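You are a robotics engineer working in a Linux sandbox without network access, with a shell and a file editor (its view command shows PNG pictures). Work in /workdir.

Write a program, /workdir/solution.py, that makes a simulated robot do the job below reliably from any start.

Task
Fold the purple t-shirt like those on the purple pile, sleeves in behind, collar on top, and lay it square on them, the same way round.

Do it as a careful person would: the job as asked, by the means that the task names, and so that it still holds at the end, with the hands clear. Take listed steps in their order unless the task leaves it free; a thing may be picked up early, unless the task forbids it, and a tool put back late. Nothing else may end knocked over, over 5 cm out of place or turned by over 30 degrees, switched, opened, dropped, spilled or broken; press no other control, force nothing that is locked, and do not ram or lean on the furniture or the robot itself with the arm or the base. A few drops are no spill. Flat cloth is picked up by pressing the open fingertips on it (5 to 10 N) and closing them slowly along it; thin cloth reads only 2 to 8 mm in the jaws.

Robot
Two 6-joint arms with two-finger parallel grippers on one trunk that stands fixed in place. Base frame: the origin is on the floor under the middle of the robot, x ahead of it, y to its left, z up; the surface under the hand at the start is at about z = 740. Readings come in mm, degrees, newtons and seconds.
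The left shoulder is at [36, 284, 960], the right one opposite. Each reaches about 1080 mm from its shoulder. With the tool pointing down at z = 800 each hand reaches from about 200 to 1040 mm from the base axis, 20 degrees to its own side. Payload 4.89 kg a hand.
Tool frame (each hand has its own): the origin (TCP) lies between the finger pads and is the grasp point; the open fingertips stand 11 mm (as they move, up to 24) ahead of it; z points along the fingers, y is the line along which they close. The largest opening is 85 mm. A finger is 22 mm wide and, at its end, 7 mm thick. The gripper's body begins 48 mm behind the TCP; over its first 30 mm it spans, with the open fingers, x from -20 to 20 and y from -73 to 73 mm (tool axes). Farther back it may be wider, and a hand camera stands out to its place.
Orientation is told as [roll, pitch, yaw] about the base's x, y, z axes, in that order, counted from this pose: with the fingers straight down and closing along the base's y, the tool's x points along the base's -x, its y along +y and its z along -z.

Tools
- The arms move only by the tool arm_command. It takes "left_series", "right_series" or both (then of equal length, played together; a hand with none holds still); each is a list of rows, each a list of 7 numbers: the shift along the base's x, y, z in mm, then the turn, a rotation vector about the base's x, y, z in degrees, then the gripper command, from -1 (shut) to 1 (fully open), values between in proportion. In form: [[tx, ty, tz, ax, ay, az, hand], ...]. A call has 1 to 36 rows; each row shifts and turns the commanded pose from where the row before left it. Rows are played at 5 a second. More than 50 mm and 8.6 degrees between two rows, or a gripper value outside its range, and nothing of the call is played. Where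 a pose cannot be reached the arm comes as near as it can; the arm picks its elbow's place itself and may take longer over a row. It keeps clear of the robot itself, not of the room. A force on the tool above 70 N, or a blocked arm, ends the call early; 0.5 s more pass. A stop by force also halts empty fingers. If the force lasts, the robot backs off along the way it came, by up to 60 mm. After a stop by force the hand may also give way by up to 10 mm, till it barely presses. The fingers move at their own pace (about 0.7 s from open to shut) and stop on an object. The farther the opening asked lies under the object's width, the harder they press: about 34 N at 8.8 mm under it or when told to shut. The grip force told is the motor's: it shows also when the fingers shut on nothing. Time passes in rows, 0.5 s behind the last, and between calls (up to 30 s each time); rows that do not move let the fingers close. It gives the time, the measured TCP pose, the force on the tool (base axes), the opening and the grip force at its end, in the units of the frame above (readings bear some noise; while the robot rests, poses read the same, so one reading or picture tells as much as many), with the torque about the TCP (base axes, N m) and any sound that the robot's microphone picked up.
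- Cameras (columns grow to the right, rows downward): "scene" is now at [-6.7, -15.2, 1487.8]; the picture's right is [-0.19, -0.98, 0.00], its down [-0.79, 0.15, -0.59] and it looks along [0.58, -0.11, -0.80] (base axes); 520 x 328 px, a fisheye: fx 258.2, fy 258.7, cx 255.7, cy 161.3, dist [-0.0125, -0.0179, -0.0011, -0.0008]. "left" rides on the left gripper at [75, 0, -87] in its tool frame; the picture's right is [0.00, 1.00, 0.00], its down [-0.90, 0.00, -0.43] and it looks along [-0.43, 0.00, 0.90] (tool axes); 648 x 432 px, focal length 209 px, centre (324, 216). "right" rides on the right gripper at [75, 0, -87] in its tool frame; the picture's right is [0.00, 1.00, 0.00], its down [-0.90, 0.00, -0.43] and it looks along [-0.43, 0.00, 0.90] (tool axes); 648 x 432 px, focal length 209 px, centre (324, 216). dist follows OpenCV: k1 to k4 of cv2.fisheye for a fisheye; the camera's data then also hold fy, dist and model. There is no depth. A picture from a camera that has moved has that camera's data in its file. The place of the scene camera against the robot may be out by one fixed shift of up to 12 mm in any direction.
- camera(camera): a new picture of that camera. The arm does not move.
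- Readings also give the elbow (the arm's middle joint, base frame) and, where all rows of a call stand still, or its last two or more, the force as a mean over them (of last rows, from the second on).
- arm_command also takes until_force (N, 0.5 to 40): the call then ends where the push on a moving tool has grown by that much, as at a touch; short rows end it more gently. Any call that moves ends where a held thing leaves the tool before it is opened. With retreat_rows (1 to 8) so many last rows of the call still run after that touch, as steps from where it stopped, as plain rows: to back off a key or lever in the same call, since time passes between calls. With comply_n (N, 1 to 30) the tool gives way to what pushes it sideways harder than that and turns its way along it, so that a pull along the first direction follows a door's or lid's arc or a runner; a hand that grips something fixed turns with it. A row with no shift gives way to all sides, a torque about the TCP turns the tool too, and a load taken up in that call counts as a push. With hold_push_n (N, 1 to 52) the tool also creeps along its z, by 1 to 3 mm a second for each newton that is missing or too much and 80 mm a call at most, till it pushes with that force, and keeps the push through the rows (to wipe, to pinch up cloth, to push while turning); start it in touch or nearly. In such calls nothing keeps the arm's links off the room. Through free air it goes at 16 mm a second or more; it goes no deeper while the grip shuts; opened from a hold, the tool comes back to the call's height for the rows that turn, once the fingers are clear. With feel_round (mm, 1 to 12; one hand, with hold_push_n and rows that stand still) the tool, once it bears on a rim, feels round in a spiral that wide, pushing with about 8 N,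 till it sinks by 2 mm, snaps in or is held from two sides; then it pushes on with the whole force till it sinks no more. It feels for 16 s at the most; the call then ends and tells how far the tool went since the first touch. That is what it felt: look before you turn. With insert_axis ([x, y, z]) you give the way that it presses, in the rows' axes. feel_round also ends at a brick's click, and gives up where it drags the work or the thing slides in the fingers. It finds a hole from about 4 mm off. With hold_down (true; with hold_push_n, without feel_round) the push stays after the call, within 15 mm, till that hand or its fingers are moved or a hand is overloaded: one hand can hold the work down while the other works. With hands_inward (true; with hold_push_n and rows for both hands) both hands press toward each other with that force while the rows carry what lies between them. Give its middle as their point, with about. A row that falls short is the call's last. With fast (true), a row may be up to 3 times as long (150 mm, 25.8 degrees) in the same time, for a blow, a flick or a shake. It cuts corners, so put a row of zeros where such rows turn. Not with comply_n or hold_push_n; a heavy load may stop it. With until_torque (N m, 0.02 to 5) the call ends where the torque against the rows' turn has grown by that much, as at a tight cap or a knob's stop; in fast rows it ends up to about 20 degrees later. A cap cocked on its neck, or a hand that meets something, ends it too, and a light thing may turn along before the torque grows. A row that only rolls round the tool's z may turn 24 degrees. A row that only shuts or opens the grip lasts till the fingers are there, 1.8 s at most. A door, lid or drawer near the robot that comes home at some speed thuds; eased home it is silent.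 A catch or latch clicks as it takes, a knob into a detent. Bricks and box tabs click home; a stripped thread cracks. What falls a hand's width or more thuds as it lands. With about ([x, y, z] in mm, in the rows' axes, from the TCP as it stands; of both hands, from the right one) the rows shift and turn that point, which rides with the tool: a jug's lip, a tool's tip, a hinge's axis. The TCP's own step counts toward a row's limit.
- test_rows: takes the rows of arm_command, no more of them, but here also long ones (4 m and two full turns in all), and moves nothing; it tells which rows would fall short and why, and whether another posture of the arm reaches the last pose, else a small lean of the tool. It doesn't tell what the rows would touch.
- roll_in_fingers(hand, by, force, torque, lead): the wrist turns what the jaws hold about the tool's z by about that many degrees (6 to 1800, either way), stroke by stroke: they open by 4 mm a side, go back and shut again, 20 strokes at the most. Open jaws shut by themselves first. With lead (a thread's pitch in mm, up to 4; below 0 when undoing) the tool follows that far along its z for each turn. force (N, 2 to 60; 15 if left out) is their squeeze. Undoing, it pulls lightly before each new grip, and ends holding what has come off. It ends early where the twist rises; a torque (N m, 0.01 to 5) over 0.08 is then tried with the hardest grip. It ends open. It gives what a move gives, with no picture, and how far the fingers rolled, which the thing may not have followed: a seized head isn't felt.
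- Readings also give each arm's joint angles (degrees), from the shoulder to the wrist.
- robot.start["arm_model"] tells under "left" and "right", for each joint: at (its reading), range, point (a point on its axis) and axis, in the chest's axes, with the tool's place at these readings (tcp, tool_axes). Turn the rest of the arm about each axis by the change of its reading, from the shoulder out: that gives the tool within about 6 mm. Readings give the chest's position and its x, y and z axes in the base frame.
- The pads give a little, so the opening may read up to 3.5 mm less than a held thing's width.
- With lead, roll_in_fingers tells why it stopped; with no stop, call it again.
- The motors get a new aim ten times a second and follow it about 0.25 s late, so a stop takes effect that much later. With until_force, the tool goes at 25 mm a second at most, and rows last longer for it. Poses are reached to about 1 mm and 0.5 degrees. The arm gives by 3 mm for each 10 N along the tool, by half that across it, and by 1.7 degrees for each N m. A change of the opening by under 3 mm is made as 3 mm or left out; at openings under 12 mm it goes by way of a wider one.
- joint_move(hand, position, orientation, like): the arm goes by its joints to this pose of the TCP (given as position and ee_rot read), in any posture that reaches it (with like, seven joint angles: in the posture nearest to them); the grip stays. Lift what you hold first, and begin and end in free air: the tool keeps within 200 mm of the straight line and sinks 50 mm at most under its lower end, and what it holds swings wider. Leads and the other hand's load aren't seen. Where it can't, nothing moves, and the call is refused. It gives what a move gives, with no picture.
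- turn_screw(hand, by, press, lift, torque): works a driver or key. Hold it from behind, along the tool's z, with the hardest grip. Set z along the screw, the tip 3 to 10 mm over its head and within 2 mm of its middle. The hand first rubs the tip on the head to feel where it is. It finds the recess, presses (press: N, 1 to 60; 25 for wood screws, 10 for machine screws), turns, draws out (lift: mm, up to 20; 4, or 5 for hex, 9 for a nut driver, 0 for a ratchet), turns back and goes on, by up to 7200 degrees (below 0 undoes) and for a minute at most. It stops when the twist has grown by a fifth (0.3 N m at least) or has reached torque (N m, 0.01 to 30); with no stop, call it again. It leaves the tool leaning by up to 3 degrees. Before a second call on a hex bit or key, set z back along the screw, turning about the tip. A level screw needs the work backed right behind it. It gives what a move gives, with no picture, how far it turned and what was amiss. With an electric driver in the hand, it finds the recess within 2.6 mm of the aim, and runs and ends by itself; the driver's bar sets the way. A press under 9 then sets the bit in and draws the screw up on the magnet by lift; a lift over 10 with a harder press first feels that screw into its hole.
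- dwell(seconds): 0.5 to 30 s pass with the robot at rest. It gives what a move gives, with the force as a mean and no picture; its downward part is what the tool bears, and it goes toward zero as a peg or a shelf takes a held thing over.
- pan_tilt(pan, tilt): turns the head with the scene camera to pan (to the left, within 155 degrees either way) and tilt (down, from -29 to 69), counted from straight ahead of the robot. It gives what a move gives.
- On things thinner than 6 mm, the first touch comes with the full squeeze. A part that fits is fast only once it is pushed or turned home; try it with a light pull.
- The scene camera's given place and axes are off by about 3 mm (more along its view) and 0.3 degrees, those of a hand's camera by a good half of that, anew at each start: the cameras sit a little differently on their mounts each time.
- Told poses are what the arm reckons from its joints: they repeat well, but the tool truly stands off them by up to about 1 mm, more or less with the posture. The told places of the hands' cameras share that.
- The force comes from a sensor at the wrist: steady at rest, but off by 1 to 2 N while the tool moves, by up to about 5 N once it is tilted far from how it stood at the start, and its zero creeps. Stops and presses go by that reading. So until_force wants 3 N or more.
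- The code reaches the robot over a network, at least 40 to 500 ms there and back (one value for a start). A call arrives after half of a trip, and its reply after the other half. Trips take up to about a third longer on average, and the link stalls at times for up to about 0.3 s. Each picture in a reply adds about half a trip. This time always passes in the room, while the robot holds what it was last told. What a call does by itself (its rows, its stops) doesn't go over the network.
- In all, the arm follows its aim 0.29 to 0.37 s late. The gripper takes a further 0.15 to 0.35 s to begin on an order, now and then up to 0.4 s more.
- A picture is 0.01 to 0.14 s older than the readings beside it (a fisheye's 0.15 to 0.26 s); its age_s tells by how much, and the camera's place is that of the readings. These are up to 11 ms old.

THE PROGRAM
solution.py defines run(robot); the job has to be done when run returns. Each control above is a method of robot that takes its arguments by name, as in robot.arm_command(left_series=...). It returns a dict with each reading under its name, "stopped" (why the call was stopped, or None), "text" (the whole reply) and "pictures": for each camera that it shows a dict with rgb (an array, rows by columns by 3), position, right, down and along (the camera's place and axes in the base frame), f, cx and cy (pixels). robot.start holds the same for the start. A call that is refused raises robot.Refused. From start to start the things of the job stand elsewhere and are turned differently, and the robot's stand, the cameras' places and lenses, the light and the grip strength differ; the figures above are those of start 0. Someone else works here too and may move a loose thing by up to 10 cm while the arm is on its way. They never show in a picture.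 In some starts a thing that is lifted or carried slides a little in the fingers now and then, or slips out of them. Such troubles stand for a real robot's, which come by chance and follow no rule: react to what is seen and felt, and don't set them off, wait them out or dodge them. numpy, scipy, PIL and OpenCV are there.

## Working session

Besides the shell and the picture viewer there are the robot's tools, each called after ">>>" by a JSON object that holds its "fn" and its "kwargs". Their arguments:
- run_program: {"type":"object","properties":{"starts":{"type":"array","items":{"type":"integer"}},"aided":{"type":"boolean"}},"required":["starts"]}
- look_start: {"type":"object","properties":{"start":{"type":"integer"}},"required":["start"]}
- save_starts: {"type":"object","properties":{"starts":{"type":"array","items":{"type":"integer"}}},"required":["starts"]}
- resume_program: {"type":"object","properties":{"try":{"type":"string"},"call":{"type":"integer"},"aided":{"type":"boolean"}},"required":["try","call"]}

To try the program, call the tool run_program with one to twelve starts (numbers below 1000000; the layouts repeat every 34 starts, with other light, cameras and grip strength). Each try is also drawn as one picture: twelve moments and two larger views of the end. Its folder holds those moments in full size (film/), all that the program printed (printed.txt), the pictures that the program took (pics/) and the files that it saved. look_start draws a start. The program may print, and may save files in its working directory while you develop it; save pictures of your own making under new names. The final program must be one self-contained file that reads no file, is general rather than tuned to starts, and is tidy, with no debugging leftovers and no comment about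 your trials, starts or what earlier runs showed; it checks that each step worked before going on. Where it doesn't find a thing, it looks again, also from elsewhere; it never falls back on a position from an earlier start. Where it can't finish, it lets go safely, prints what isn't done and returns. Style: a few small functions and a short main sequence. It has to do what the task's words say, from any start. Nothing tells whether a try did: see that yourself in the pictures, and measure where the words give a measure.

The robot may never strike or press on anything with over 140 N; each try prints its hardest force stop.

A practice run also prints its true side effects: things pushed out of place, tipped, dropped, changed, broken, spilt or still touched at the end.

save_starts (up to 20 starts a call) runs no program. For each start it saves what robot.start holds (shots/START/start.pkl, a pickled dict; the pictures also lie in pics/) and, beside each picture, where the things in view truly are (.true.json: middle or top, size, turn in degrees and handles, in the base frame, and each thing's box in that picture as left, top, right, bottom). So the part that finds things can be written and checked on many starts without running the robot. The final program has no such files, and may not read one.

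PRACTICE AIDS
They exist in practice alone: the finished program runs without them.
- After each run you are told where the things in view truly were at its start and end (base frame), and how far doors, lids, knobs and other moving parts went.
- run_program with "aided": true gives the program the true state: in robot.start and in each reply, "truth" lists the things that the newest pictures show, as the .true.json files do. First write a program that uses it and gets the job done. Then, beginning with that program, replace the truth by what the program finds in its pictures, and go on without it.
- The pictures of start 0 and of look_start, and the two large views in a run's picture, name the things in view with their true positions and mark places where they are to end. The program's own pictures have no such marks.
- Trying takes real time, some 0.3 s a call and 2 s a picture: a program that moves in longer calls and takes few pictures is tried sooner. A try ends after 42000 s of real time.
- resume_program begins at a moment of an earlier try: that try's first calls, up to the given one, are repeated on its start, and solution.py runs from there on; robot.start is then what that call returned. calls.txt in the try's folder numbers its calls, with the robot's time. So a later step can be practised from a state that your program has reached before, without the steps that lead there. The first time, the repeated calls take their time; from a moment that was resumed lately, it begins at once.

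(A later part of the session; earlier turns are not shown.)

```bash
cd /workdir; cat src/d_arms.py src/f_steps.py
```

```text
# ---------------------------------------------------------------- the arms

SIDE = {"left": 1, "right": -1}
BASE = {hand: np.array([60.0, 420.0 * side]) for hand, side in SIDE.items()}
SHOULDER_Z, UPPER_ARM, FOREARM, WRIST_OFFSET, WRIST_LINK = 960.0, 425.0, 392.0, 134.0, 100.0
HAND_LENGTH, FINGERTIP, WIDE_OPEN = 264.0, 22.0, 85.0
ARM_SPAN = (170.0, 803.0)                   # from the shoulder to the forearm's end
UPRIGHT_REACH, FULL_REACH = 895.0, 1035.0   # along the table, with the hand upright and leaning outward


class Pose(namedtuple("Pose", "point yaw lean opening")):
    """Where the fingertips are, the hand's turn, the way it leans (degrees along x and y), the jaws' opening."""

    def rotation(self):
        return (Rotation.from_rotvec([self.lean[1], -self.lean[0], 0], degrees=True)
                * Rotation.from_euler("z", self.yaw, degrees=True))

    def pointing(self):
        angle = np.radians(np.linalg.norm(self.lean))
        return np.append(unit(self.lean) * np.sin(angle), -np.cos(angle))

    def tcp(self):
        return self.point - FINGERTIP * self.pointing()

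    def blend(self, other, part):
        return Pose(*(a + (b - a) * part for a, b in zip(self[:3], other[:3])), other.opening)

    def shifted(self, x=0.0, y=0.0, z=0.0):
        return self._replace(point=self.point + (x, y, z))


def arm_heading(hand, point):
    """The direction of the upright plane in which the arm lies when its wrist is over the point."""
    offset = point[:2] - BASE[hand]
    return bearing(offset) + SIDE[hand] * np.degrees(np.arcsin(WRIST_OFFSET / max(np.linalg.norm(offset), 140)))


def arm_span(hand, pose):
    """How far the forearm's end has to be from the shoulder for this pose."""
    pointing = pose.pointing()
    wrist = pose.point - HAND_LENGTH * pointing
    outward = along(arm_heading(hand, wrist))
    wrist = wrist - WRIST_LINK * unit(np.cross(pointing, np.append(across(outward), 0)))
    return np.hypot(max((wrist[:2] - BASE[hand]) @ outward, 0), wrist[2] - SHOULDER_Z)


def reaching(hand, spot, height, yaw, opening=0.0, lean=(0, 0), outward=None):
    """The pose at that height over the table, leaning otherwise than asked only where the arm's length needs it."""
    point = np.append(spot, TABLE_Z + height)
    heading = arm_heading(hand, point)
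    asked = Pose(point, heading + np.clip(yaw - heading, -160, 160), np.asarray(lean, float), opening)
    most = np.interp(height, [0, 150], [40, 70]) * np.sign(arm_span(hand, asked) - ARM_SPAN[0])
    utmost = asked._replace(lean=most * along(heading if outward is None else outward))
    poses = (asked.blend(utmost, part) for part in np.linspace(0, 1, 36))
    return next((pose for pose in poses if ARM_SPAN[0] <= arm_span(hand, pose) <= ARM_SPAN[1]), utmost)


def pinching(hand, grip, others, turn):
    """Both fingertips on the table, the camera away from the other hand, the wrist free for the turn to come."""
    heading, reach = arm_heading(hand, grip.spot), distance(grip.spot, BASE[hand])
    liked, freedom = heading, np.interp(reach, [UPRIGHT_REACH, FULL_REACH], [60, 10])
    if reach < UPRIGHT_REACH:
        crowd = sum(400 * unit(other - grip.spot) / distance(other, grip.spot) for other in others)
        away = np.clip(wrap(bearing(along(heading) + crowd) - heading), -60, 60)
        liked, freedom = heading + (away if abs(turn) < 30 else np.clip(-turn / 2, -70, 70)), 90
    yaw = liked + np.clip(wrap(bearing(grip.inward) + 90 - liked, 180), -freedom, freedom)
    outward = yaw if abs(yaw - heading) < 61 else heading
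    pose = reaching(hand, grip.spot, 0, yaw, grip.opening, grip.dip * grip.inward, outward)
    return pose.shifted(z=11 * np.sin(np.radians(np.linalg.norm(pose.lean))))


def swing(spots):
    """How far the line through both hands' spots is turned from lying square in front of the robot."""
    return wrap(bearing(spots["left"] - spots["right"]) - 90)


def between(start, end, part):
    """The hands' poses part of the way along; two hands swing round each other instead of cutting the corner."""
    poses = {hand: start[hand].blend(end[hand], part) for hand in start}
    if len(poses) < 2:
        return poses
    first, now, last = ({hand: stop[hand].point[:2] for hand in HANDS} for stop in (start, poses, end))
    angle = np.interp(part, [0, 1], [swing(first), swing(last)])
    width = np.interp(part, [0, 1], [distance(*first.values()), distance(*last.values())])
    missing = width * along(angle + 90) - (now["left"] - now["right"])
    return {hand: pose.shifted(*SIDE[hand] * missing / 2) for hand, pose in poses.items()}


def row_to(start, end):
    """The row of arm_command that takes a hand from one pose to another."""
    turn = (end.rotation() * start.rotation().inv()).as_rotvec(degrees=True)
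    return [*(end.tcp() - start.tcp()), *turn, 2 * end.opening / WIDE_OPEN - 1]


def rows_between(start, end, step):
    """The fewest rows that take the hands from start to end by at most step mm and 8 degrees a row."""
    for count in itertools.count(1):
        path = [between(start, end, i / count) for i in range(count + 1)]
        rows = {hand: np.array([row_to(a[hand], b[hand]) for a, b in itertools.pairwise(path)]) for hand in start}
        every = np.vstack(list(rows.values()))
        yaw = max(abs(end[hand].yaw - start[hand].yaw) for hand in start) / count
        if distance(every[:, :3], 0).max() <= step and max(yaw, *distance(every[:, 3:6], 0)) <= 8:
            return rows


class Arms:
    """Moves the two hands and the head, and keeps track of where they are."""

    def __init__(self, robot):
        self.robot, self.pan, self.let_go_at = robot, 0.0, []
        self.pose = {hand: Pose(None, 0.0, None, WIDE_OPEN) for hand in HANDS}
        self.read(robot.start)

    def read(self, reply):
        """Takes the hands' poses from a reply; the openings stay those that were asked for."""
        self.reply = reply
        for hand, last in self.pose.items():
            rotation = Rotation.from_euler("xyz", reply[hand + "_ee_rot"], degrees=True)
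            pointing = rotation.apply([0, 0, -1])
            lean = unit(pointing[:2]) * np.degrees(np.arccos(min(1.0, -pointing[2])))
            upright = Rotation.from_rotvec([lean[1], -lean[0], 0], degrees=True).inv() * rotation
            point = reply[hand + "_position"] + FINGERTIP * pointing
            heading = arm_heading(hand, point)
            yaw = heading + wrap(upright.as_rotvec(degrees=True)[2] - heading)
            self.pose[hand] = Pose(point, yaw, lean, last.opening)

    def play(self, series, **options):
        """Sends rows for the hands named; tells whether all of them were played."""
        for first in range(0, max(map(len, series.values())), 36):
            part = {hand: np.array(rows[first:first + 36], float).tolist() for hand, rows in series.items()}
            try:
                self.read(self.robot.arm_command(**{hand + "_series": rows for hand, rows in part.items()}, **options))
            except self.robot.Refused:
                return False
            for hand, rows in part.items():
                self.pose[hand] = self.pose[hand]._replace(opening=(rows[-1][6] + 1) * WIDE_OPEN / 2)
            if self.reply["stopped"]:
                return False
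        return True

    def move(self, *stops, step=48.0, **options):
        """Takes the hands through the stops, each a pose for one or both of them; tells whether they got there."""
        at = {hand: self.pose[hand] for hand in HANDS if any(hand in stop for stop in stops)}
        legs = []
        for stop in stops:
            legs.append(rows_between(at, {**at, **stop}, step))
            at.update(stop)
        played = self.play({hand: np.vstack([leg[hand] for leg in legs]) for hand in at}, **options)
        return played and all(distance(self.pose[hand].point, pose.point) < 25 for hand, pose in at.items())

    def jaws(self, openings, **options):
        """Rows that stand still, one for each of a hand's openings."""
        rows = {hand: [[0] * 6 + [2 * mm / WIDE_OPEN - 1] for mm in series] for hand, series in openings.items()}
        return self.play(rows, **options)

    def to(self, spots, height, turn=0.0, lean=(0, 0)):
        """A stop with the hands over these spots at one height or one each, their jaws as they are."""
        return {hand: reaching(hand, spot, level, self.pose[hand].yaw + turn, self.pose[hand].opening, lean)
                for (hand, spot), level in zip(spots.items(), np.broadcast_to(height, len(spots)))}

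    def spots(self, hands=HANDS):
        return {hand: self.pose[hand].point[:2] for hand in hands}

    def height(self, hand):
        return self.pose[hand].point[2] - TABLE_Z

    def holding(self, least=0.6):
        """The hands that are shut on at least so much."""
        return [hand for hand in HANDS if self.pose[hand].opening == 0 and self.reply[hand + "_opening"] > least]

    def held_near(self, point):
        """Whether a hand last let go of the cloth about here."""
        return any(distance(point, spot) < 60 for spot in self.let_go_at)

    def leeway(self):
        """By how much the checks are eased, as the time for the job runs out."""
        return np.interp(self.reply["clock"], [0.8 * PATIENCE, PATIENCE], [1, 1.6])

    def turn_head(self, pan):
        self.pan = float(pan)
        self.robot.pan_tilt(pan=self.pan, tilt=47)

    def picture(self, camera):
        return self.robot.camera(camera=camera)["pictures"][camera]


# ---------------------------------------------------------------- looking

def stand_back(arms, hands=HANDS):
    """Draws the hands back to their own sides, one by one if the arms are in each other's way."""
    stop = {hand: reaching(hand, BASE[hand] + (380, 30 * SIDE[hand]), 420, 0, WIDE_OPEN) for hand in hands}
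    if not arms.move(stop):
        for hand in [*hands] * 2:
            arms.move({hand: stop[hand]})


def overhead(hand, spot, height):
    """The pose from which the hand's camera looks down on the spot and on what lies inward of it."""
    offset = spot - BASE[hand]
    spot = BASE[hand] + unit(offset) * np.clip(np.linalg.norm(offset), 330, 870)
    return reaching(hand, spot, height, -90 * SIDE[hand], WIDE_OPEN)


def pile_from_above(arms, expected, radius):
    """The pile as the right hand's camera sees it, if it is that near to where it is expected."""
    arms.move({"right": overhead("right", expected.centre + (0, 30), 250)})
    return find_pile(arms.picture("right"), expected.centre, radius)


def survey(arms):
    """Finds the table and the pile, turning the head until it has."""
    pictures = list(arms.robot.start["pictures"].values())
    for pan in (0, -40, 40):
        arms.turn_head(pan)
        pictures.insert(0, arms.picture("scene"))
        table = find_table(pictures)
        pile = next(filter(None, (find_pile(picture, np.array([600.0, 0.0]), 800) for picture in pictures)), None)
        if table and pile:
            stand_back(arms, ["left"])
            return Bench(table, pile_from_above(arms, pile, 150) or pile)
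        stand_back(arms)
    raise GiveUp("the table or the pile was not found")


def locate(arms, bench):
    """Roughly where the loose shirt lies, as the head's camera sees it; None if it is not beside the pile."""
    grid = Grid((800, 0), 900, 5.0)
    for pan in (None, -40, 40):
        if pan:
            stand_back(arms)
            arms.turn_head(pan)
        picture = arms.picture("scene")
        cloth, _ = cloth_masks(grid.view(picture, TABLE_Z + 15), grid.step)
        free = from_pile(bench.pile, PILE_HEIGHT * (2 if bench.laden else 1), picture, grid.points) > 35
        parts = blobs(cloth & free & (bench.table.outside(grid.points) < 0), 9000 / grid.step ** 2)
        if parts:
            return grid.points[parts[0]].mean(0)
    return None


def pictures_from_above(arms, centre):
    stop = {hand: overhead(hand, centre + (0, 130 * SIDE[hand]), 430) for hand in HANDS}
    if not arms.move(stop):
        stand_back(arms)
        arms.move(stop)
    return [arms.picture(hand) for hand in HANDS]


def look(arms, bench, centre, thickness=4):
    """The loose shirt from above, with both hands' cameras."""
    for _ in range(4):
        sight = sight_of(pictures_from_above(arms, centre), bench, centre, thickness)
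        if not sight:
            break
        if abs(sight.centre[1] - centre[1]) < 120:
            bench.loose = sight.outline
            return sight
        centre = sight.centre
    raise Trouble("the shirt is not where it was left")


def print_faces_robot(arms, bench):
    """Whether the head's camera sees the print on the shirt that hangs between the hands."""
    picture = arms.picture("scene")
    below = (arms.pose["left"].point + arms.pose["right"].point) / 2 - (0, 0, 170)
    pixel = project(picture, below[None])[0, ::-1]
    purple = is_purple(picture["rgb"])
    parts = blobs(morph(purple, cv2.MORPH_OPEN, 1), 300)
    if not parts:
        raise Trouble("no shirt hangs between the hands")
    shirt = min(parts, key=lambda part: distance(np.argwhere(part), pixel).min())
    pale = np.uint8(is_pale(picture["rgb"], shirt, 1))
    pile = project(picture, np.column_stack([bench.pile.corners(), [TABLE_Z + PILE_HEIGHT] * 4]))
    if np.abs(pile).max() < 1000:
        cv2.fillConvexPoly(pale, np.int32(pile), 0)
    return (pale & ~purple & ndimage.binary_fill_holes(morph(shirt, cv2.MORPH_CLOSE, 4))).sum() > 50


# ---------------------------------------------------------------- handling cloth

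# What the shut jaws read at most with nothing, one layer, and the upper half of a folded shirt between them.
NO_CLOTH, ONE_LAYER, UPPER_HALF = 1.0, 2.3, 6.8


def spots_of(grips):
    return {hand: grips[hand].spot for hand in HANDS}


def try_pinch(arms, grips, thickness, push, turn):
    """Presses open fingertips on the cloth and closes them; gives how much each hand then holds."""
    poses = {hand: pinching(hand, grip, [grips[other].spot for other in grips if other != hand], turn)
             for hand, grip in grips.items()}
    above = {hand: reaching(hand, pose.point[:2], 120, pose.yaw, pose.opening) for hand, pose in poses.items()}
    if not arms.move(above, {hand: pose.shifted(z=thickness + 2) for hand, pose in poses.items()}):
        raise Trouble("the hands were stopped on their way to the cloth")
    openings = {hand: [grip.opening] * 3 + [0] for hand, grip in grips.items()}
    arms.jaws(openings, hold_push_n=push, insert_axis=[0, 0, -1])
    return {hand: arms.reply[hand + "_opening"] for hand in grips}


def pinch(arms, grips, thickness=6.0, push=7, turn=0.0):
    if min(try_pinch(arms, grips, thickness, push, turn).values()) < NO_CLOTH:
        raise Missed("a pinch missed the cloth")


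def carry(arms, *stops, **options):
    """A move with cloth in the hands, which has to be there still at its end."""
    held = arms.holding()
    if not arms.move(*stops, **options) or arms.holding() != held:
        raise Trouble("the cloth slipped, or a hand was stopped")


def release(arms, hands=HANDS, opening=34.0):
    """Opens the jaws and draws the fingers out of the cloth along themselves."""
    arms.let_go_at = list(arms.spots(hands).values())
    arms.jaws({hand: [opening] for hand in hands})
    back = {hand: arms.pose[hand].shifted(*-35 * arms.pose[hand].pointing()) for hand in hands}
    arms.move(back, {hand: reaching(hand, pose.point[:2], pose.point[2] - TABLE_Z + 80, pose.yaw, opening)
                     for hand, pose in back.items()})


def lay_strip(arms, bench, hand):
    """Hangs the shirt from one hand and lays it out in a line, both ends within reach; gives where it then lies."""
    def cost(_, at):
        held, free, start = at(0, 0), at(480, 0), at(500, 0)
        return (strain(hand, held) + strain(hand, start, 930) + bench.near_wall(held, start)
                + np.minimum(pair_strain(held, free), pair_strain(free, held)) + bench.cover(at, (0, 500), (-90, 90)))

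    _, frame = bench.best(range(0, 360, 20), cost)
    carry(arms, arms.to(arms.spots([hand]), max(250, arms.height(hand))),
          *(arms.to({hand: frame.place((a, 0))}, height) for a, height in ((500, 590), (60, 60), (0, 15))))
    release(arms, [hand])
    return frame.place((250, 0))


def let_go(arms, bench):
    """Puts down whatever is still held after a step has failed, and lifts the hands."""
    for _ in range(3):
        aloft = [hand for hand in arms.holding() if arms.height(hand) > 100]
        try:
            if len(aloft) == 1:
                free = [hand for hand in HANDS if hand not in aloft]
                release(arms, free)
                stand_back(arms, free)
                lay_strip(arms, bench, aloft[0])
                return
            if aloft:
                carry(arms, arms.to(arms.spots(), 70))
            break
        except Trouble:
            continue
    release(arms)
```

```bash
cd /workdir; cat src/g_spread.py; cat dev/story.py; cat dev/zz.py
```

```text
# ---------------------------------------------------------------- spreading

FACE_DOWN = 12.0            # the cost of laying the shirt out with its back up
SHOULDER_HOLD = (448, 112)
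WIDEST = 620                # no two points of the shirt are so far apart
NARROW = 200                # the hands' distance when the shirt cannot be laid out taut
WAD_AREA = 55000            # the most that the shirt covers when it is crumpled or folded


def landmark(arms, sight, frame, wanted, beyond, side):
    """The point of the outline that stands for a wanted point of the pattern, and how doubtful it is."""
    point = sight.nearest(frame.place(np.multiply(beyond, (1, side))))
    gap = distance(point, frame.place(np.multiply(wanted, (1, side))))
    rumpled = sight.creases(Box(point, 0, 120, 120))
    return point, gap / 25 + 4 * rumpled + 3 * (arms.held_near(point) and (gap > 18 or rumpled > 0.3))


def known_holds(arms, sight, frame):
    """Holds by the shoulders and the hem's corners: for each its doubt, its hang and its two points."""
    shoulders = [landmark(arms, sight, frame, SHOULDER_HOLD, SHOULDER_HOLD, side) for side in (1, -1)]
    corners = [landmark(arms, sight, frame, HEM_CORNER, (-45, 215), side) for side in (1, -1)]
    sides = [(BY_SIDE, 1.5, pair) for pair in zip(shoulders, corners)]
    for hang, doubt, pair in [(BY_SHOULDERS, 1, shoulders), (BY_HEM, 0, corners), *sides]:
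        points, doubts = zip(*pair)
        yield doubt + sum(doubts) + 4 * all(map(arms.held_near, points)), hang, points


def blind_holds(arms, sight):
    """Holds for a shape that tells little: a wad by its ends, else a long edge that was not held last."""
    if sight.area < WAD_AREA:
        spans = distance(sight.outline[:, None], sight.outline)
        yield 8, BY_ANY, sight.outline[list(np.unravel_index(spans.argmax(), spans.shape))]
    corners = cv2.approxPolyDP(cv2.convexHull(np.float32(sight.outline)), 28, True)[:, 0].astype(float)
    for points in zip(corners, np.roll(corners, 1, 0)):
        yield 13 - min(distance(*points), 400) / 100 + 2 * sum(map(arms.held_near, points)) ** 2, BY_ANY, points


def prospect(bench, sight, hang, grips):
    """The cost of what follows a hold: little room to lay the shirt face up or to fold it, or a hang that repeats."""
    left, right = spots_of(grips).values()
    face_up = int(np.sign(across(left - right) @ (left - sight.centre))) * (1 if sight.chest else -1)
    cramp = np.clip(bench.lays[hang, face_up] - bench.lays[hang, -face_up], 0, FACE_DOWN) / 4
    drawback = min(bench.drawback(next(iter(grips))), 6) if hang is BY_SIDE else 0
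    return cramp + drawback + 1.2 * bench.hangs[-8:].count(hang) + abs(swing(spots_of(grips))) / 300


def holds(arms, bench, sight, frame):
    """The hangs and grips that are within reach, the most promising first."""
    candidates = list(blind_holds(arms, sight))
    if sight.area > 70000 and (sight.chest or sight.support(frame) > 560):
        candidates += known_holds(arms, sight, frame)
    found = []
    for (doubt, hang, points), hands in itertools.product(candidates, (HANDS, HANDS[::-1])):
        grips = {hand: sight.grip(point, 30 if hang is BY_SHOULDERS else 40) for hand, point in zip(hands, points)}
        spots = spots_of(grips).values()
        if pair_strain(*spots) + bench.near_wall(*spots) / 2 < TOO_AWKWARD and distance(*spots) > 175:
            found.append((doubt + pair_strain(*spots) / 4 + prospect(bench, sight, hang, grips), hang, grips))
    found.sort(key=lambda entry: entry[0])
    say("holds", [(round(d, 1), h.depth) for d, h, _ in found[:5]])
    return [entry[1:] for entry in found]


def hang_up(arms, bench, height, lift=150, widest=WIDEST):
    """Lifts the shirt in front of the head's camera and draws it just taut; gives the distance of the hands."""
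    def cost(_, at):
        return (pair_strain(at(0, 230), at(0, -230), height, 980) + bench.cover(at, (-60, 60), (-230, 230))
                + (distance(at(0, 0), (620, 100)) / 200) ** 2)

    _, frame = bench.best((-15, 0, 15), cost)
    slack, taut = ({hand: frame.place((0, SIDE[hand] * width / 2)) for hand in HANDS}
                   for width in (distance(*arms.spots().values()) - 15, widest))
    carry(arms, arms.to(arms.spots(), lift), arms.to(slack, height, swing(slack) - swing(arms.spots())))
    if abs(arms.pan - bearing(frame.centre)) > 20:
        arms.turn_head(bearing(frame.centre))
    arms.move(arms.to(taut, height), step=12, until_force=3.5)
    if len(arms.holding()) < 2:
        raise Trouble("the cloth slipped")
    return distance(*arms.spots().values()) - 8


def lay_out(arms, bench, hang, width):
    """Lays the hanging shirt down, trailing behind the hands, face up if there is room; gives where it then lies."""
    face_up = -1 if print_faces_robot(arms, bench) else 1
    plans = {side: bench.plan_lay(hang, width, side) for side in (1, -1)}
    side = min(plans, key=lambda side: plans[side][0] + FACE_DOWN * (side != face_up))
    one_hand_empty, no_room = width > WIDEST - 40, plans[side][0] > 40
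    if width > NARROW and (one_hand_empty or no_room):
        return lay_out(arms, bench, BY_ANY, NARROW)
    frame, start = plans[side][1], hang.depth + 10
    say("lay", round(plans[side][0], 1), frame, side, face_up, width)
    path = [({hand: frame.place((a, side * SIDE[hand] * width / 2)) for hand in HANDS}, height)
            for a, height in ((start, start + 30), (start, start + 30), (60, 35), (0, 10))]
    turn = swing(path[0][0]) - swing(arms.spots())
    carry(arms, *(arms.to(spots, height, turn) for spots, height in path), step=45)
    release(arms)
    return frame.place((220, 0))


def take_apart(arms, bench, box, level):
    """Takes a folded shirt at that level up by its upper half alone and lays it out; gives where it then lies."""
    openings = dict.fromkeys(HANDS, 28)
    for lengthwise in (70, 50, 70, 35, 0):
        grips = {hand: Grip(box.place((lengthwise, SIDE[hand] * CORNER)), box.axes()[0], openings[hand])
                 for hand in HANDS}
        caught = try_pinch(arms, grips, level + 20, 6, -box.heading)
        say("apart reads", list(caught.values()), list(openings.values()))
        if not lengthwise or all(NO_CLOTH < mm < UPPER_HALF for mm in caught.values()):
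            break
        release(arms)
        openings = {hand: max(openings[hand] + 9 * (mm <= NO_CLOTH) - 5 * (mm >= UPPER_HALF), 16)
                    for hand, mm in caught.items()}
    width = hang_up(arms, bench, BY_SHOULDERS.depth + 50, level + 400, 2 * CORNER + 15)
    return lay_out(arms, bench, BY_SHOULDERS, width)


def draw_near(arms, bench, sight):
    """Brings a shirt that only one hand reaches to where both do; gives where it then lies."""
    hand, point = min(itertools.product(HANDS, sight.outline[::4]),
                      key=lambda entry: strain(*entry) + bench.near_wall(entry[1]))
    stand_back(arms, [other for other in HANDS if other != hand])
    pinch(arms, {hand: sight.grip(point)})
    return lay_strip(arms, bench, hand)


def spread_once(arms, bench, sight, frame, mishaps):
    """Takes the shirt up and lays it out more open, in another way after mishaps; gives where it then lies."""
    if sight.chest and sight.area < WAD_AREA and mishaps == 1:
        packet = sight.box(wrap(sight.chest.heading), *PACKET_SIZE)
        if pile_strain(packet) < TOO_AWKWARD / 2:
            return take_apart(arms, bench, packet, 0)
    ways = holds(arms, bench, sight, frame)[mishaps // 2:]
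    if not ways:
        return draw_near(arms, bench, sight)
    hang, grips = ways[0]
    bench.hangs.append(hang)
    pinch(arms, grips, turn=-swing(spots_of(grips)))
    return lay_out(arms, bench, hang, hang_up(arms, bench, hang.depth + 50))
"""python3 dev/story.py RUN [COLS] [FROM] [TO]: every look of a final-build run (no log), rectified, with its time; scene pictures too with env SC=1"""
import sys,glob,os,re; sys.path[:0]=['/workdir/dev','/workdir/mock','/workdir']
import top,numpy as np,cv2,solution as S
from replay import bench_of
num=lambda f:int(os.path.basename(f).split('_')[0])
def shots(r):
    d='/workdir/runs/'+r; F=sorted(glob.glob(d+'/pics/*.png'),key=num)[3:]
    t=[float(l.split()[1]) for l in open(d+'/calls.txt') if l.split()[3]=='camera']
    assert len(t)==len(F),(len(t),len(F)); return list(zip(F,t))
def looks(r):
    A=shots(r); i=0
    while i<len(A):
        f,t=A[i]
        if f.endswith('left.png') and i+1<len(A) and A[i+1][0].endswith('right.png') and A[i+1][1]-t<1.5: yield t,'pair',[f,A[i+1][0]]; i+=2
        else: yield t,f.split('_')[-1][:-4],[f]; i+=1
def tile(fs,half=330,size=240,z=748):
    ps=[top.pic(f) for f in fs]; c=np.mean([p['position'][:2] for p in ps],0); grid=S.Grid(c,500,5.)
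    m=S.morph(S.is_purple(grid.view(ps[0],750))&S.is_purple(grid.view(ps[1],750)),cv2.MORPH_OPEN,2); b=S.blobs(m,300)
    if b: c=grid.points[min(b,key=lambda k:np.linalg.norm(grid.points[k].mean(0)-c))].mean(0)
    grid=S.Grid(c,half,2*half/size); vs=[grid.view(p,z) for p in ps]; w=S.distance(grid.points,ps[0]['position'][:2])<S.distance(grid.points,ps[1]['position'][:2])
    return np.ascontiguousarray(np.where(w[...,None],*vs).transpose(1,0,2)[::-1,::-1][:size,:size])
if __name__=='__main__':
    r=sys.argv[1]; cols=int(sys.argv[2]); lo,hi=(map(float,sys.argv[3:5]) if len(sys.argv)>4 else (0,1e9)); ts=[]; size=1960//cols
    for t,k,fs in looks(r):
        if not lo<=t<=hi: continue
        if k=='pair': v=tile(fs,size=size)
        elif k=='scene' and os.environ.get('SC'): v=cv2.resize(top.pic(fs[0])['rgb'][:,96:424],(size,size))
        else: continue
        cv2.putText(v,'%.0f #%d'%(t,num(fs[0])),(3,14),0,0.5,(0,0,0),3); cv2.putText(v,'%.0f #%d'%(t,num(fs[0])),(3,14),0,0.5,(255,255,255),1); ts.append(v)
    top.sheet(ts,cols)
"""python3 dev/zz.py COLS HALF Z RUN:NUM...: single hand-camera pictures, rectified round the nearest cloth"""
import sys,glob,os; sys.path[:0]=['/workdir/dev','/workdir/mock','/workdir']
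import top,numpy as np,cv2,solution as S
def tile(f,half,z,size):
    p=top.pic(f); c=np.array(p['position'][:2]); grid=S.Grid(c,500,5.); m=S.morph(S.is_purple(grid.view(p,z)),cv2.MORPH_OPEN,2); b=S.blobs(m,300)
    aim=c+np.array(p['along'][:2])*(p['position'][2]-z)/-p['along'][2]*0.6
    if b: c=grid.points[min(b,key=lambda k:np.linalg.norm(grid.points[k].mean(0)-aim))].mean(0)
    grid=S.Grid(c,half,2*half/size); v=cv2.remap(p['rgb'],S.project(p,grid.level(z)),None,cv2.INTER_CUBIC)
    return np.ascontiguousarray(v.transpose(1,0,2)[::-1,::-1][:size,:size])
if __name__=='__main__':
    cols,half,z=map(int,sys.argv[1:4]); ts=[]
    for a in sys.argv[4:]:
        r,ns=a.split(':')
        for n in ns.split(','):
            v=tile(glob.glob('/workdir/runs/*_start%s/pics/%03d_*.png'%(r,int(n)))[0],half,z,1960//cols); cv2.putText(v,r+' #'+n,(3,16),0,0.6,(0,0,0),2); ts.append(v)
    top.sheet(ts,cols)
```

```bash
cd /workdir; rm -f /tmp/m.png; SC=1 python3 dev/story.py 036_start424 7 230 760; sed -n 200,300p runs/036_start424/calls.txt | tr '\n' ';' | sed 's/ s / /g; s/arm_command/A/g; s/camera/C/g'
```

```text
200 486.4 C;201 493.0 A;202 495.2 A;203 498.5 A;204 500.1 A;205 500.1 C;206 505.9 A;207 507.4 A;208 508.6 A;209 512.9 A;210 512.9 C;211 513.0 C;212 516.5 A;213 522.8 A;214 529.0 A;215 531.1 A;216 532.8 A;217 535.5 A;218 535.5 C;219 535.6 C;220 538.8 A;221 545.0 A;222 549.3 A;223 550.7 A;224 553.3 A;225 556.4 A;226 556.5 C;227 556.5 C;228 560.2 A;229 566.5 A;230 569.9 A;231 569.9 C;232 570.0 C;233 573.7 A;234 574.9 A;235 576.6 A;236 580.9 A;237 580.9 C;238 581.0 C;239 583.0 A;240 583.1 C;241 587.2 A;242 591.9 A;243 594.9 A;244 598.6 A;245 601.3 A;246 602.8 A;247 604.2 A;248 605.5 A;249 605.5 C;250 608.6 A;251 610.6 pan_tilt;252 610.7 C;253 611.6 A;254 613.5 pan_tilt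;255 613.6 C;256 617.3 A;257 619.4 A;258 620.8 A;259 622.0 A;260 623.5 A;261 625.5 A;262 626.8 A;263 628.0 A;264 629.6 A;265 631.7 A;266 633.1 A;267 634.4 A;268 635.8 A;269 638.1 A;270 639.5 A;271 640.8 A;272 642.2 A;273 644.7 A;274 649.3 A;275 650.5 A;276 652.0 A;277 653.4 A;278 653.5 C;279 657.5 A;280 659.5 pan_tilt;281 659.6 C;282 660.5 A;283 662.5 pan_tilt;284 662.5 C;285 666.3 A;286 668.1 A;287 669.8 A;288 671.0 A;289 672.5 A;290 674.7 A;291 676.0 A;292 677.2 A;293 678.7 A;294 680.9 A;295 682.2 A;296 683.4 A;297 684.9 A;298 687.1 A;299 688.6 A;300 689.8 A;
```

View /tmp/m.png

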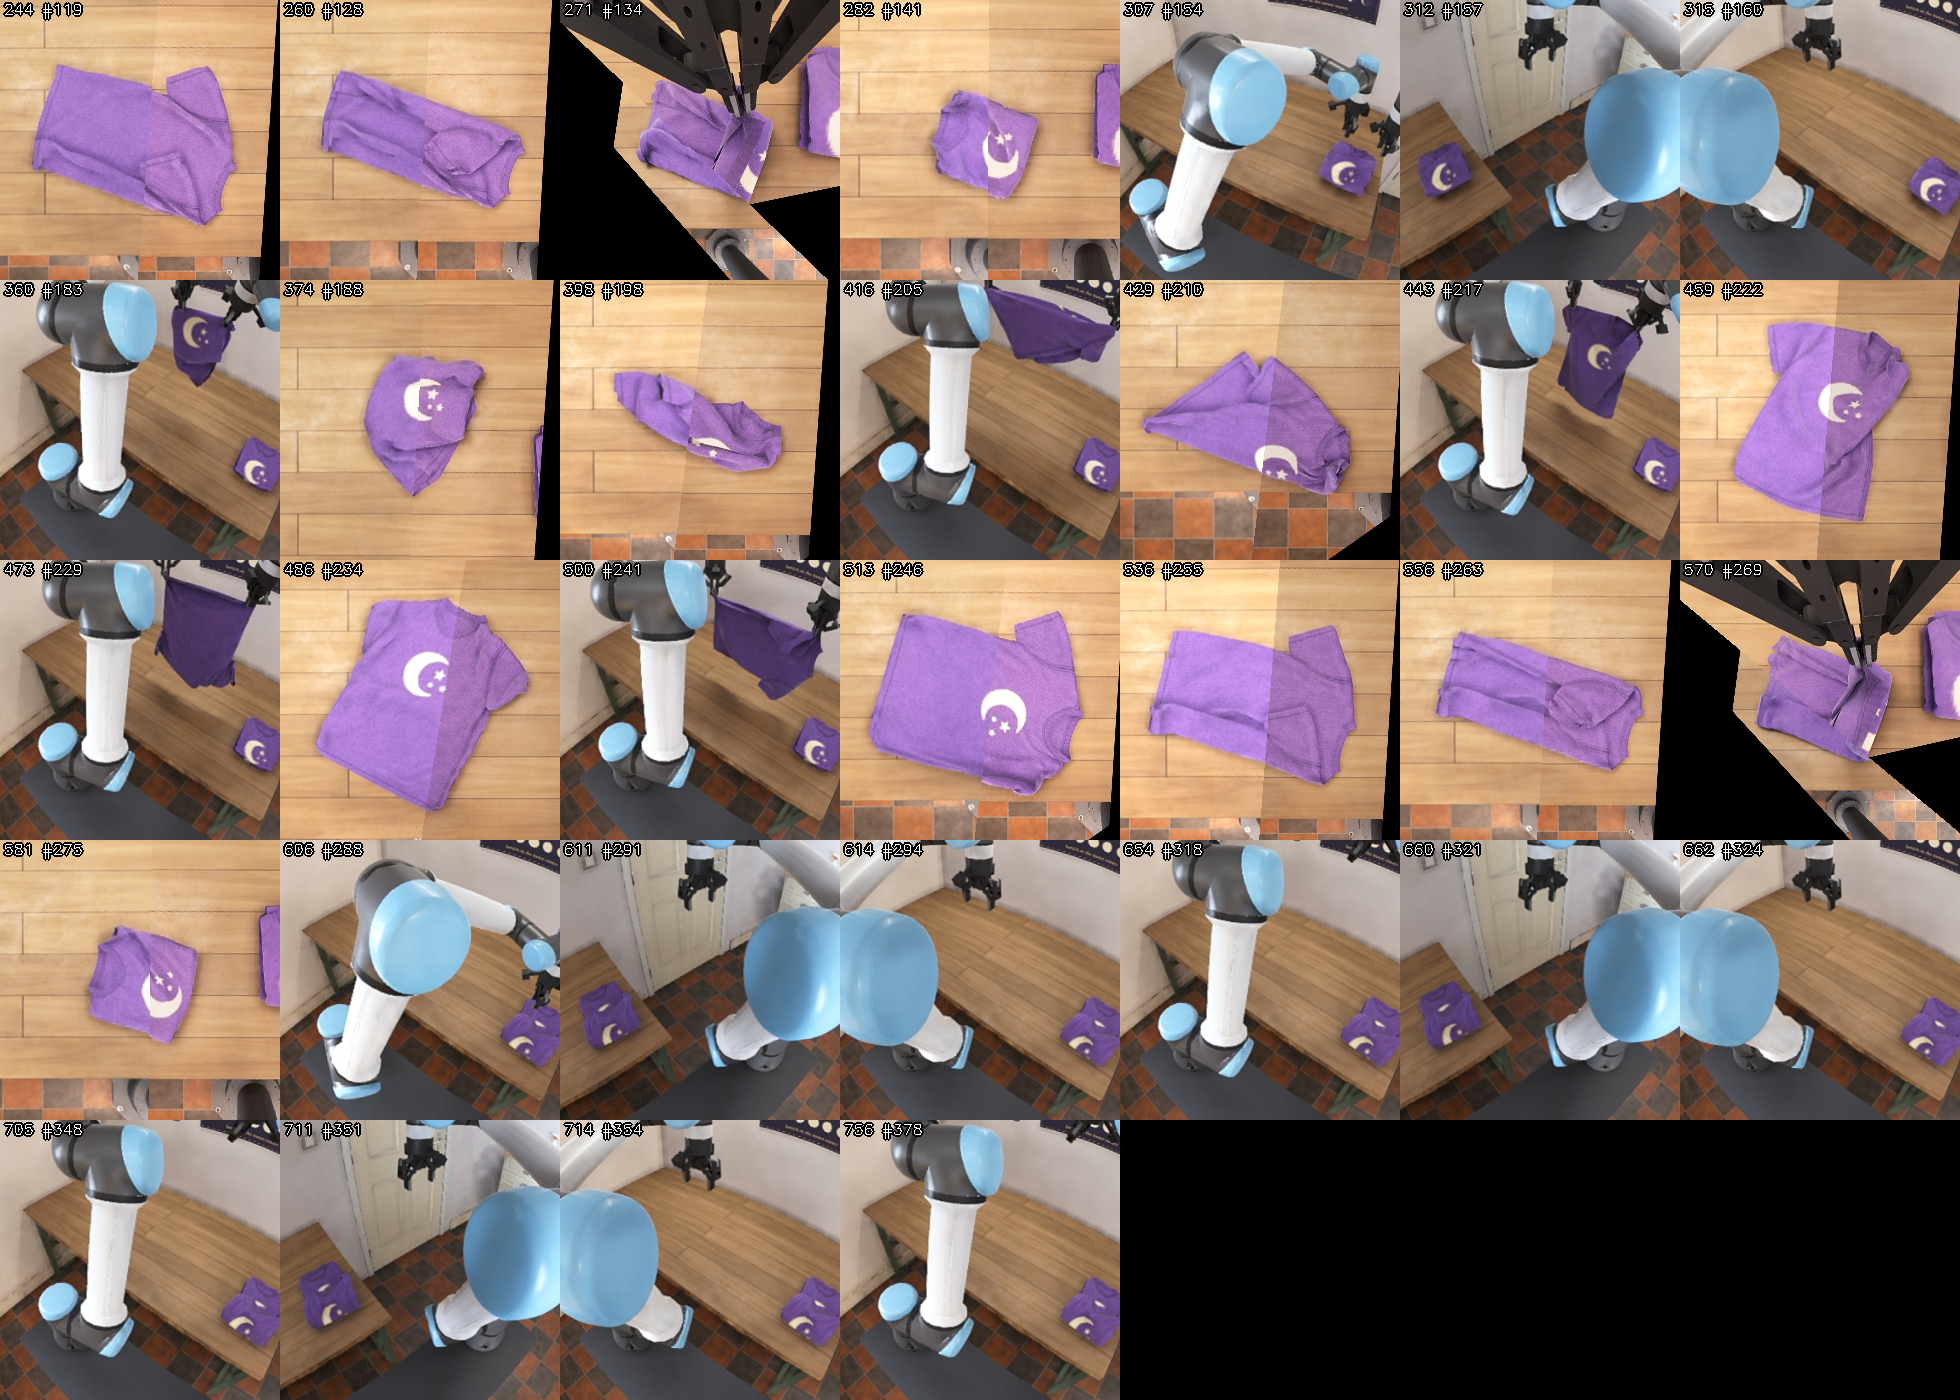

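```bash
cd /workdir; ls runs/036_start424/pics | sed -n 1,400p | grep png | awk -F_ '$1>=138 && $1<=160 || $1>=272 && $1<=296' | tr '\n' ' '; cat runs/036_start424/pics/154_scene.json; ls runs/036_start424/film; cat dev/e8.py; cat src/e_plan.py
```

```text
141_left.png 142_right.png 144_right.png 154_scene.png 157_scene.png 160_scene.png 275_left.png 276_right.png 278_right.png 288_scene.png 291_scene.png 294_scene.png {"position": [-8.4, 40.9, 1497.4], "right": [0.4654, -0.8851, 0.0], "down": [-0.6474, -0.3404, -0.6819], "along": [0.6035, 0.3173, -0.7315], "f": 258.2, "cx": 255.7, "cy": 161.3, "fy": 258.7, "dist": [-0.0125, -0.0179, -0.0011, -0.0008], "model": "fisheye", "age_s": 0.248}00_0s.png
01_207s.png
02_592s.png
03_753s.png
04_904s.png
05_1014s.png
06_1164s.png
07_1260s.png
08_1315s.png
09_1366s.png
10_1420s.png
11_1516s.png


import os, time
V = dict(cap=6300, redo=5200, peek=1)
T0 = [None]
def late(limit): return T0[0] is not None and time.time() - T0[0] > limit
OUT = [None]
def say(*a):
    if OUT[0]: print('==', *a, file=OUT[0], flush=True)
class Log:
    def __init__(s,r):
        s.r=r; s.start=r.start; s.Refused=r.Refused; s.t0=time.time(); s.n=0; s.last=None; s.note(r.start,'start')
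    def note(s,o,tag):
        T=[t for t in o.get('truth') or [] if t['name']=='purple t-shirt']; P=[t for t in o.get('truth') or [] if t['name'].startswith('folded')]
        f=lambda v:' '.join('%.0f'%x for x in v); p=lambda *a:print(*a,file=OUT[0],flush=True)
        if 'clock' not in o: p('#%d %s'%(s.n,tag)); return o
        p('#%d %s t=%.1f real=%.0f'%(s.n,tag,o['clock'],time.time()-s.t0),*['%s(%s|%s|F %s|o %.1f)'%(h[0],f(o[h+'_position']),f(o[h+'_ee_rot']),f(o[h+'_contact_force']),o[h+'_opening']) for h in HANDS],(o['stopped'] or '')[:120])
        for line in o.get('text','').split('\n'):
            if 'short' in line or 'could not' in line or 'sound' in line: p('     !',line[:200])
        if T:
            t=' '.join(['     T',' | '.join(f(c) for c in T[0].get('own_corners',[])),'N',f(T[0].get('neck',[])),str({k:v for k,v in T[0].items() if k not in('name','own_corners','neck','box')})])
            if t!=s.last: p(t)
            s.last=t
        if P and tag.startswith(('start','camera s')): p('     P',[(q['centre'],q['yaw']+90) for q in P])
        return o
    def __getattr__(s,k):
        def call(**kw):
            s.n+=1
            return s.note(getattr(s.r,k)(**kw),k[:6]+' '+(kw.get('camera') or ''))
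        return call

SHORTER = 24
def run(robot):
    OUT[0] = open('log.txt', 'w'); np.set_printoptions(suppress=True, precision=1, linewidth=200, legacy='1.25'); T0[0] = time.time()
    arms = Arms(Log(robot)); centre = np.mean(list(arms.spots().values()), 0)
    bench = type('B', (), dict(pile=Box(np.array([548., -152.]), 13, 215, 200), table=Box(centre, 0, 2000, 2000)))
    sight = look(arms, bench, centre, 14); packet = sight.box(57, *PACKET_SIZE)
    print(packet, faults_of(sight, packet, 1))
    pile = pile_from_above(arms, bench.pile, 150); say('pile', pile); bench.pile = pile
    held = take_packet(arms, sight, packet, PACKET_OPENING); print(held)
    lay_packet(arms, bench, packet, held)
    for lengthwise in (78, -88):
        pat_down(arms, bench.pile, lengthwise)
    print(faults_on_pile(arms, bench))


# ---------------------------------------------------------------- where to work

TOO_AWKWARD = 8.0                   # the cost beyond which a hold is not tried
FOLD_LINE = 102.0                   # from the shirt's middle to the creases along its sides
CORNER = 82.0                       # from its middle to where the hands hold it once the sides are in
PACKET_SLANT = 25.0                 # jaws that slant by so much there arch the collar, so that it does not droop
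SLIDES = (0, 75, 150, 225, 300)     # by how much the strip may be drawn along before it is halved
GIRTH = np.array([105, 105, 145, 100, 55, 55, 60, 60], np.float32)  # an arm's radius along its skeleton

# How the shirt hangs from two hands: about how far they are apart, its depth, and how far it stands out beside them.
Hang = namedtuple("Hang", "width depth margin")
BY_SHOULDERS, BY_SIDE, BY_HEM, BY_ANY = HANGS = (Hang(220, 455, 110), Hang(430, 400, 50), Hang(300, 490, 90),
                                                 Hang(300, 510, 40))


def strain(hand, spots, reach=FULL_REACH):
    """How awkward it is for the hand to reach the spots: nothing when near, a lot when it cannot."""
    way = distance(spots, BASE[hand])
    too_far, too_near = np.maximum(way - reach, 0), np.maximum(330 - way, 0)
    return (np.maximum(way - reach + 160, 0) / 160) ** 2 + too_far / 2 + too_near / 20


def overreach(hand, spots, ways):
    """The cost of jaws that are to close along those ways, which they cannot do lengthwise of an outstretched arm."""
    beyond = np.clip((distance(spots, BASE[hand]) - UPRIGHT_REACH + 30) / 10, 0, 4.5)
    return beyond * np.sum(unit(spots - BASE[hand]) * ways, -1) ** 2


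def skeleton(hand, spots, height):
    """Points from the shoulder to the gripper with the hand over the spots: their spots (complex) and their heights."""
    offset = ((spots - BASE[hand]) @ (1, 1j)).astype(np.complex64)
    way = np.maximum(np.abs(offset), 250)
    outward = offset / way * np.exp(1j * SIDE[hand] * np.arcsin(WRIST_OFFSET / way))
    tip = np.sqrt(way ** 2 - WRIST_OFFSET ** 2) + 1j * np.float32(TABLE_Z + height - SHOULDER_Z)
    wrist = tip - WRIST_LINK + 1j * np.float32(HAND_LENGTH)
    span = np.minimum(np.abs(wrist), ARM_SPAN[1])
    wrist = wrist / np.abs(wrist) * span
    rise = np.arccos((UPPER_ARM ** 2 + span ** 2 - FOREARM ** 2) / (2 * UPPER_ARM * span))
    elbow, flange = UPPER_ARM * wrist / span * np.exp(1j * rise), wrist + WRIST_LINK
    forearm, gripper = (elbow + wrist) / 2, (flange + tip) / 2
    flat = np.stack([elbow / 3, elbow * 2 / 3, elbow, forearm, wrist, wrist, flange, gripper], -1)
    inward = np.float32([1, 1, 1, 0, 0, 1, 1, 1]) * WRIST_OFFSET * SIDE[hand]
    return np.complex64(BASE[hand] @ (1, 1j)) + outward[..., None] * (flat.real - 1j * inward), flat.imag


def clearance(left, right, height=0):
    """The gap between the arms with their hands over these spots."""
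    (a, a_up), (b, b_up) = skeleton("left", left, height), skeleton("right", right, height)
    gaps = np.hypot(np.abs(a[..., None] - b[..., None, :]), a_up[..., None] - b_up[..., None, :])
    return (gaps - GIRTH[:, None] - GIRTH).min((-1, -2))


def tightness(gap):
    return (np.maximum(25 - gap, 0) / 25) ** 2 + np.maximum(-gap, 0) / 2


def pair_strain(left, right, height=0, reach=FULL_REACH):
    """How awkward it is for both hands at once, which also have to keep clear of each other's arms."""
    gap = np.minimum(clearance(left, right, height), clearance(left, right, max(height, 180)) + 15)
    return strain("left", left, reach) + strain("right", right, reach) + tightness(gap)


def pile_strain(pile):
    """How awkward it is to take or lay a folded shirt there."""
    return pair_strain(*pile.place([(80, CORNER), (80, -CORNER)]), 60)


class Bench:
    """The table and the pile on it, and the best places there for each step.

    The pile has a home, where it has to end; a dock, the nearest place at which both hands reach it; and, where room
    is short, a place to be parked at while the shirt is being folded. Costs are reckoned for all spots of the table at
    once, through a function "at" that places the shirt's own coordinates at each of them.
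    """

    def __init__(self, table, pile):
        self.table, self.pile = table, pile
        self.laden = False              # whether the shirt has been laid on the pile
        self.loose = np.empty((0, 2))   # the outline of the shirt, if it lies on the table
        self.hangs = []                 # how it has been hung up since it was last folded
        away = np.sign(table.own(pile.centre)[0]), np.sign(table.own((0, 0))[1])
        self.room = Box(table.place(np.multiply(away, 1000)), table.heading, table.length + 2000, table.width + 2000)
        own = np.mgrid[-table.length / 2:table.length / 2:25, -table.width / 2:table.width / 2:25]
        spots = table.place(own.reshape(2, -1).T)
        self.spots = spots[np.minimum(strain("left", spots), strain("right", spots)) < 30]
        self.make_home(pile)

    def make_home(self, pile):
        """Chooses the dock and the parking place for a pile that has to end there."""
        shifted = (pile.moved((0, shift)) for shift in range(0, 500, 25))
        self.home, self.dock, self.park = pile, next((box for box in shifted if pile_strain(box) < 4), pile), None
        cramp = self.plan_round(pile)
        if cramp > 14:
            to_wall = along(pile.heading + wrap(self.table.heading + 90 - pile.heading, 180))
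            behind = pile._replace(centre=pile.centre - (self.room.outside(pile.centre) + 300) * to_wall)
            self.park = behind if self.plan_round(behind) < cramp - 3 else None
            self.plan_round(pile)

    def plan_round(self, pile):
        """Plans the work with the pile standing there; gives how cramped it then is."""
        self.pile = pile
        self.plans = {(hand, side): self.plan_folds(hand, side) for hand in HANDS for side in (1, -1)}
        self.lays = {(hang, side): self.plan_lay(hang, hang.width, side)[0] for hang in HANGS for side in (1, -1)}
        return min(cost for cost, _ in self.plans.values()) + np.mean(list(self.lays.values()))

    def note_pile(self, pile):
        """Takes in where the pile was seen, if it was; where someone else has put it, that is its home."""
        if pile and distance(pile.centre, self.pile.centre) > 35:
            self.make_home(pile._replace(centre=self.home.centre + pile.centre - self.pile.centre))
            self.plan_round(pile)
        self.pile = pile or self.pile

    def lane(self, goal):
        """The ground that the pile sweeps on its way to the goal."""
        size = np.abs(self.pile.own(goal.centre)) + FOLDED_SIZE
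        return Box((self.pile.centre + goal.centre) / 2, self.pile.heading, *size)

    def near_wall(self, *spots):
        """The cost of hands over the spots, as walls may stand behind the table and at the end away from the pile."""
        return sum(np.maximum(self.room.outside(spot) + 135, 0) / 2 for spot in spots)

    def near_edge(self, *spots):
        """The cost of letting go of the cloth over the spots, from where it might slide off the table."""
        return sum(np.maximum(self.table.outside(spot) + 40, 0) for spot in spots)

    def cover(self, at, lengthwise, crosswise, pile=None):
        """The cost of cloth covering a rectangle of own coordinates: nothing well on the table, clear of the pile."""
        ticks = (np.linspace(low, high, int(abs(high - low) / 70) + 2) for low, high in (lengthwise, crosswise))
        spots = np.array([at(a, b) for a, b in itertools.product(*ticks)])
        to_edge = np.minimum(-self.table.outside(spots), -self.room.outside(spots) - 70)
        to_pile = (pile or self.pile).outside(spots)
        return ((np.clip(70 - np.minimum(to_edge, to_pile - 25), 0, 70) / 40) ** 2
                + np.maximum(-to_edge, 0) / 6 + np.maximum(-to_edge - 60, 0) / 2
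                + np.maximum(25 - to_pile, 0) / 2 + np.maximum(-to_pile, 0)).max(0)

    def best(self, headings, cost):
        """The least of cost(heading, at) over the headings and the table's spots, and the frame that has it."""
        found = []
        for heading in headings:
            costs = cost(heading, lambda *own: Box(self.spots, heading).place(own))
            found.append((costs.min(), Box(self.spots[costs.argmin()], heading)))
        return min(found, key=lambda entry: entry[0])

    def halving(self, at, slide):
        """The cost of sliding a strip along itself, collar first, and folding it in half there."""
        def corners(lengthwise, height=0, reach=FULL_REACH):
            pair = at(lengthwise, -CORNER), at(lengthwise, CORNER)
            return pair_strain(*pair, height, reach) + self.near_wall(*pair)

        taking = sum(overreach(hand, at(43 + slide, -side * CORNER), at(*along(side * PACKET_SLANT)) - at(0, 0))
                     for hand, side in SIDE.items())
        brushing = np.maximum(CORNER - self.pile.outside(at(380 + slide, 0)), 0) / 100
        return (corners(440) + corners(425 + slide, 75) + 2 * corners(25 + slide, 0, 990) + taking + brushing
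                + slide / 200 + self.cover(at, (slide, slide + 255), (-110, 110), self.lane(self.dock)))

    def plan_folds(self, shoulder_hand, side):
        """Where to lay the shirt face down, that side still open, so that all further folds are within reach."""
        def cost(heading, at):
            def pair(upper, lower):
                return (at(upper[0], upper[1] * side), at(lower[0], lower[1] * side))[::SIDE[shoulder_hand]]

            def ends(upper, lower, height=0):
                return pair_strain(*pair(upper, lower), height) + self.near_wall(*pair(upper, lower))

            first_side = (ends((435, 280), (16, 280), 380) + ends((435, -FOLD_LINE), (16, -FOLD_LINE))
                          + tightness(clearance(*pair((435, -FOLD_LINE - 115), (16, -FOLD_LINE - 115)), 30)))
            second_side = ends((345, 240), (22, 155)) + ends((350, -10), (22, 65))
            in_half = np.min([self.halving(at, slide) for slide in SLIDES], 0)
            room = (self.cover(at, (0, 465), (-FOLD_LINE * side, 169 * side))
                    + self.cover(at, (265, 360), (210 * side, 256 * side)))
            return first_side + second_side + in_half + room + (wrap(heading + 180 - self.pile.heading) / 120) ** 2

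        return self.best(180 - SIDE[shoulder_hand] * np.arange(0, 81, 10), cost)

    def drawback(self, shoulder_hand, sides=(1, -1)):
        """How much worse than need be the folding goes with the shoulder in that hand."""
        return min(self.plans[shoulder_hand, side][0] for side in sides) - min(cost for cost, _ in self.plans.values())

    def next_strain(self, hang, at, side):
        """How awkward the next hold is likely to be once the shirt is laid out."""
        if hang is BY_SIDE:
            return pair_strain(at(255, 210 * side), at(255, -210 * side))
        if hang is BY_ANY:
            return pair_strain(at(420, 150 * side), at(420, -150 * side))
        costs = []
        for line in (FOLD_LINE, -FOLD_LINE):
            shoulder, hem = (at(a, line) for a in ((0, 430) if hang is BY_SHOULDERS else (430, 0)))
            costs.append(np.minimum(pair_strain(shoulder, hem) + self.drawback("left"),
                                    pair_strain(hem, shoulder) + self.drawback("right")))
        return np.minimum(costs, 12).mean(0)

    def plan_lay(self, hang, width, side):
        """The cost of laying out the hanging shirt, and where; side 1 trails it away from the robot."""
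        half, start, lane = width / 2, hang.depth + 10, self.lane(self.park or self.pile)

        def cost(_, at):
            first, middle, last = ((at(a, side * half), at(a, -side * half)) for a in (start, start / 2, 0))
            return (pair_strain(*first, start, 1000) + pair_strain(*last) + self.near_wall(*first, *last)
                    + tightness(np.minimum(clearance(*middle, start / 2), clearance(*last, 130)) - 15)
                    + self.cover(at, (0, min(hang.depth, 460)), (-half - hang.margin, half + hang.margin), lane)
                    + self.near_edge(*middle, *last) + np.minimum(self.next_strain(hang, at, side), 12))

        return self.best(90 * (1 - side) + np.arange(-75, 76, 15), cost)
```

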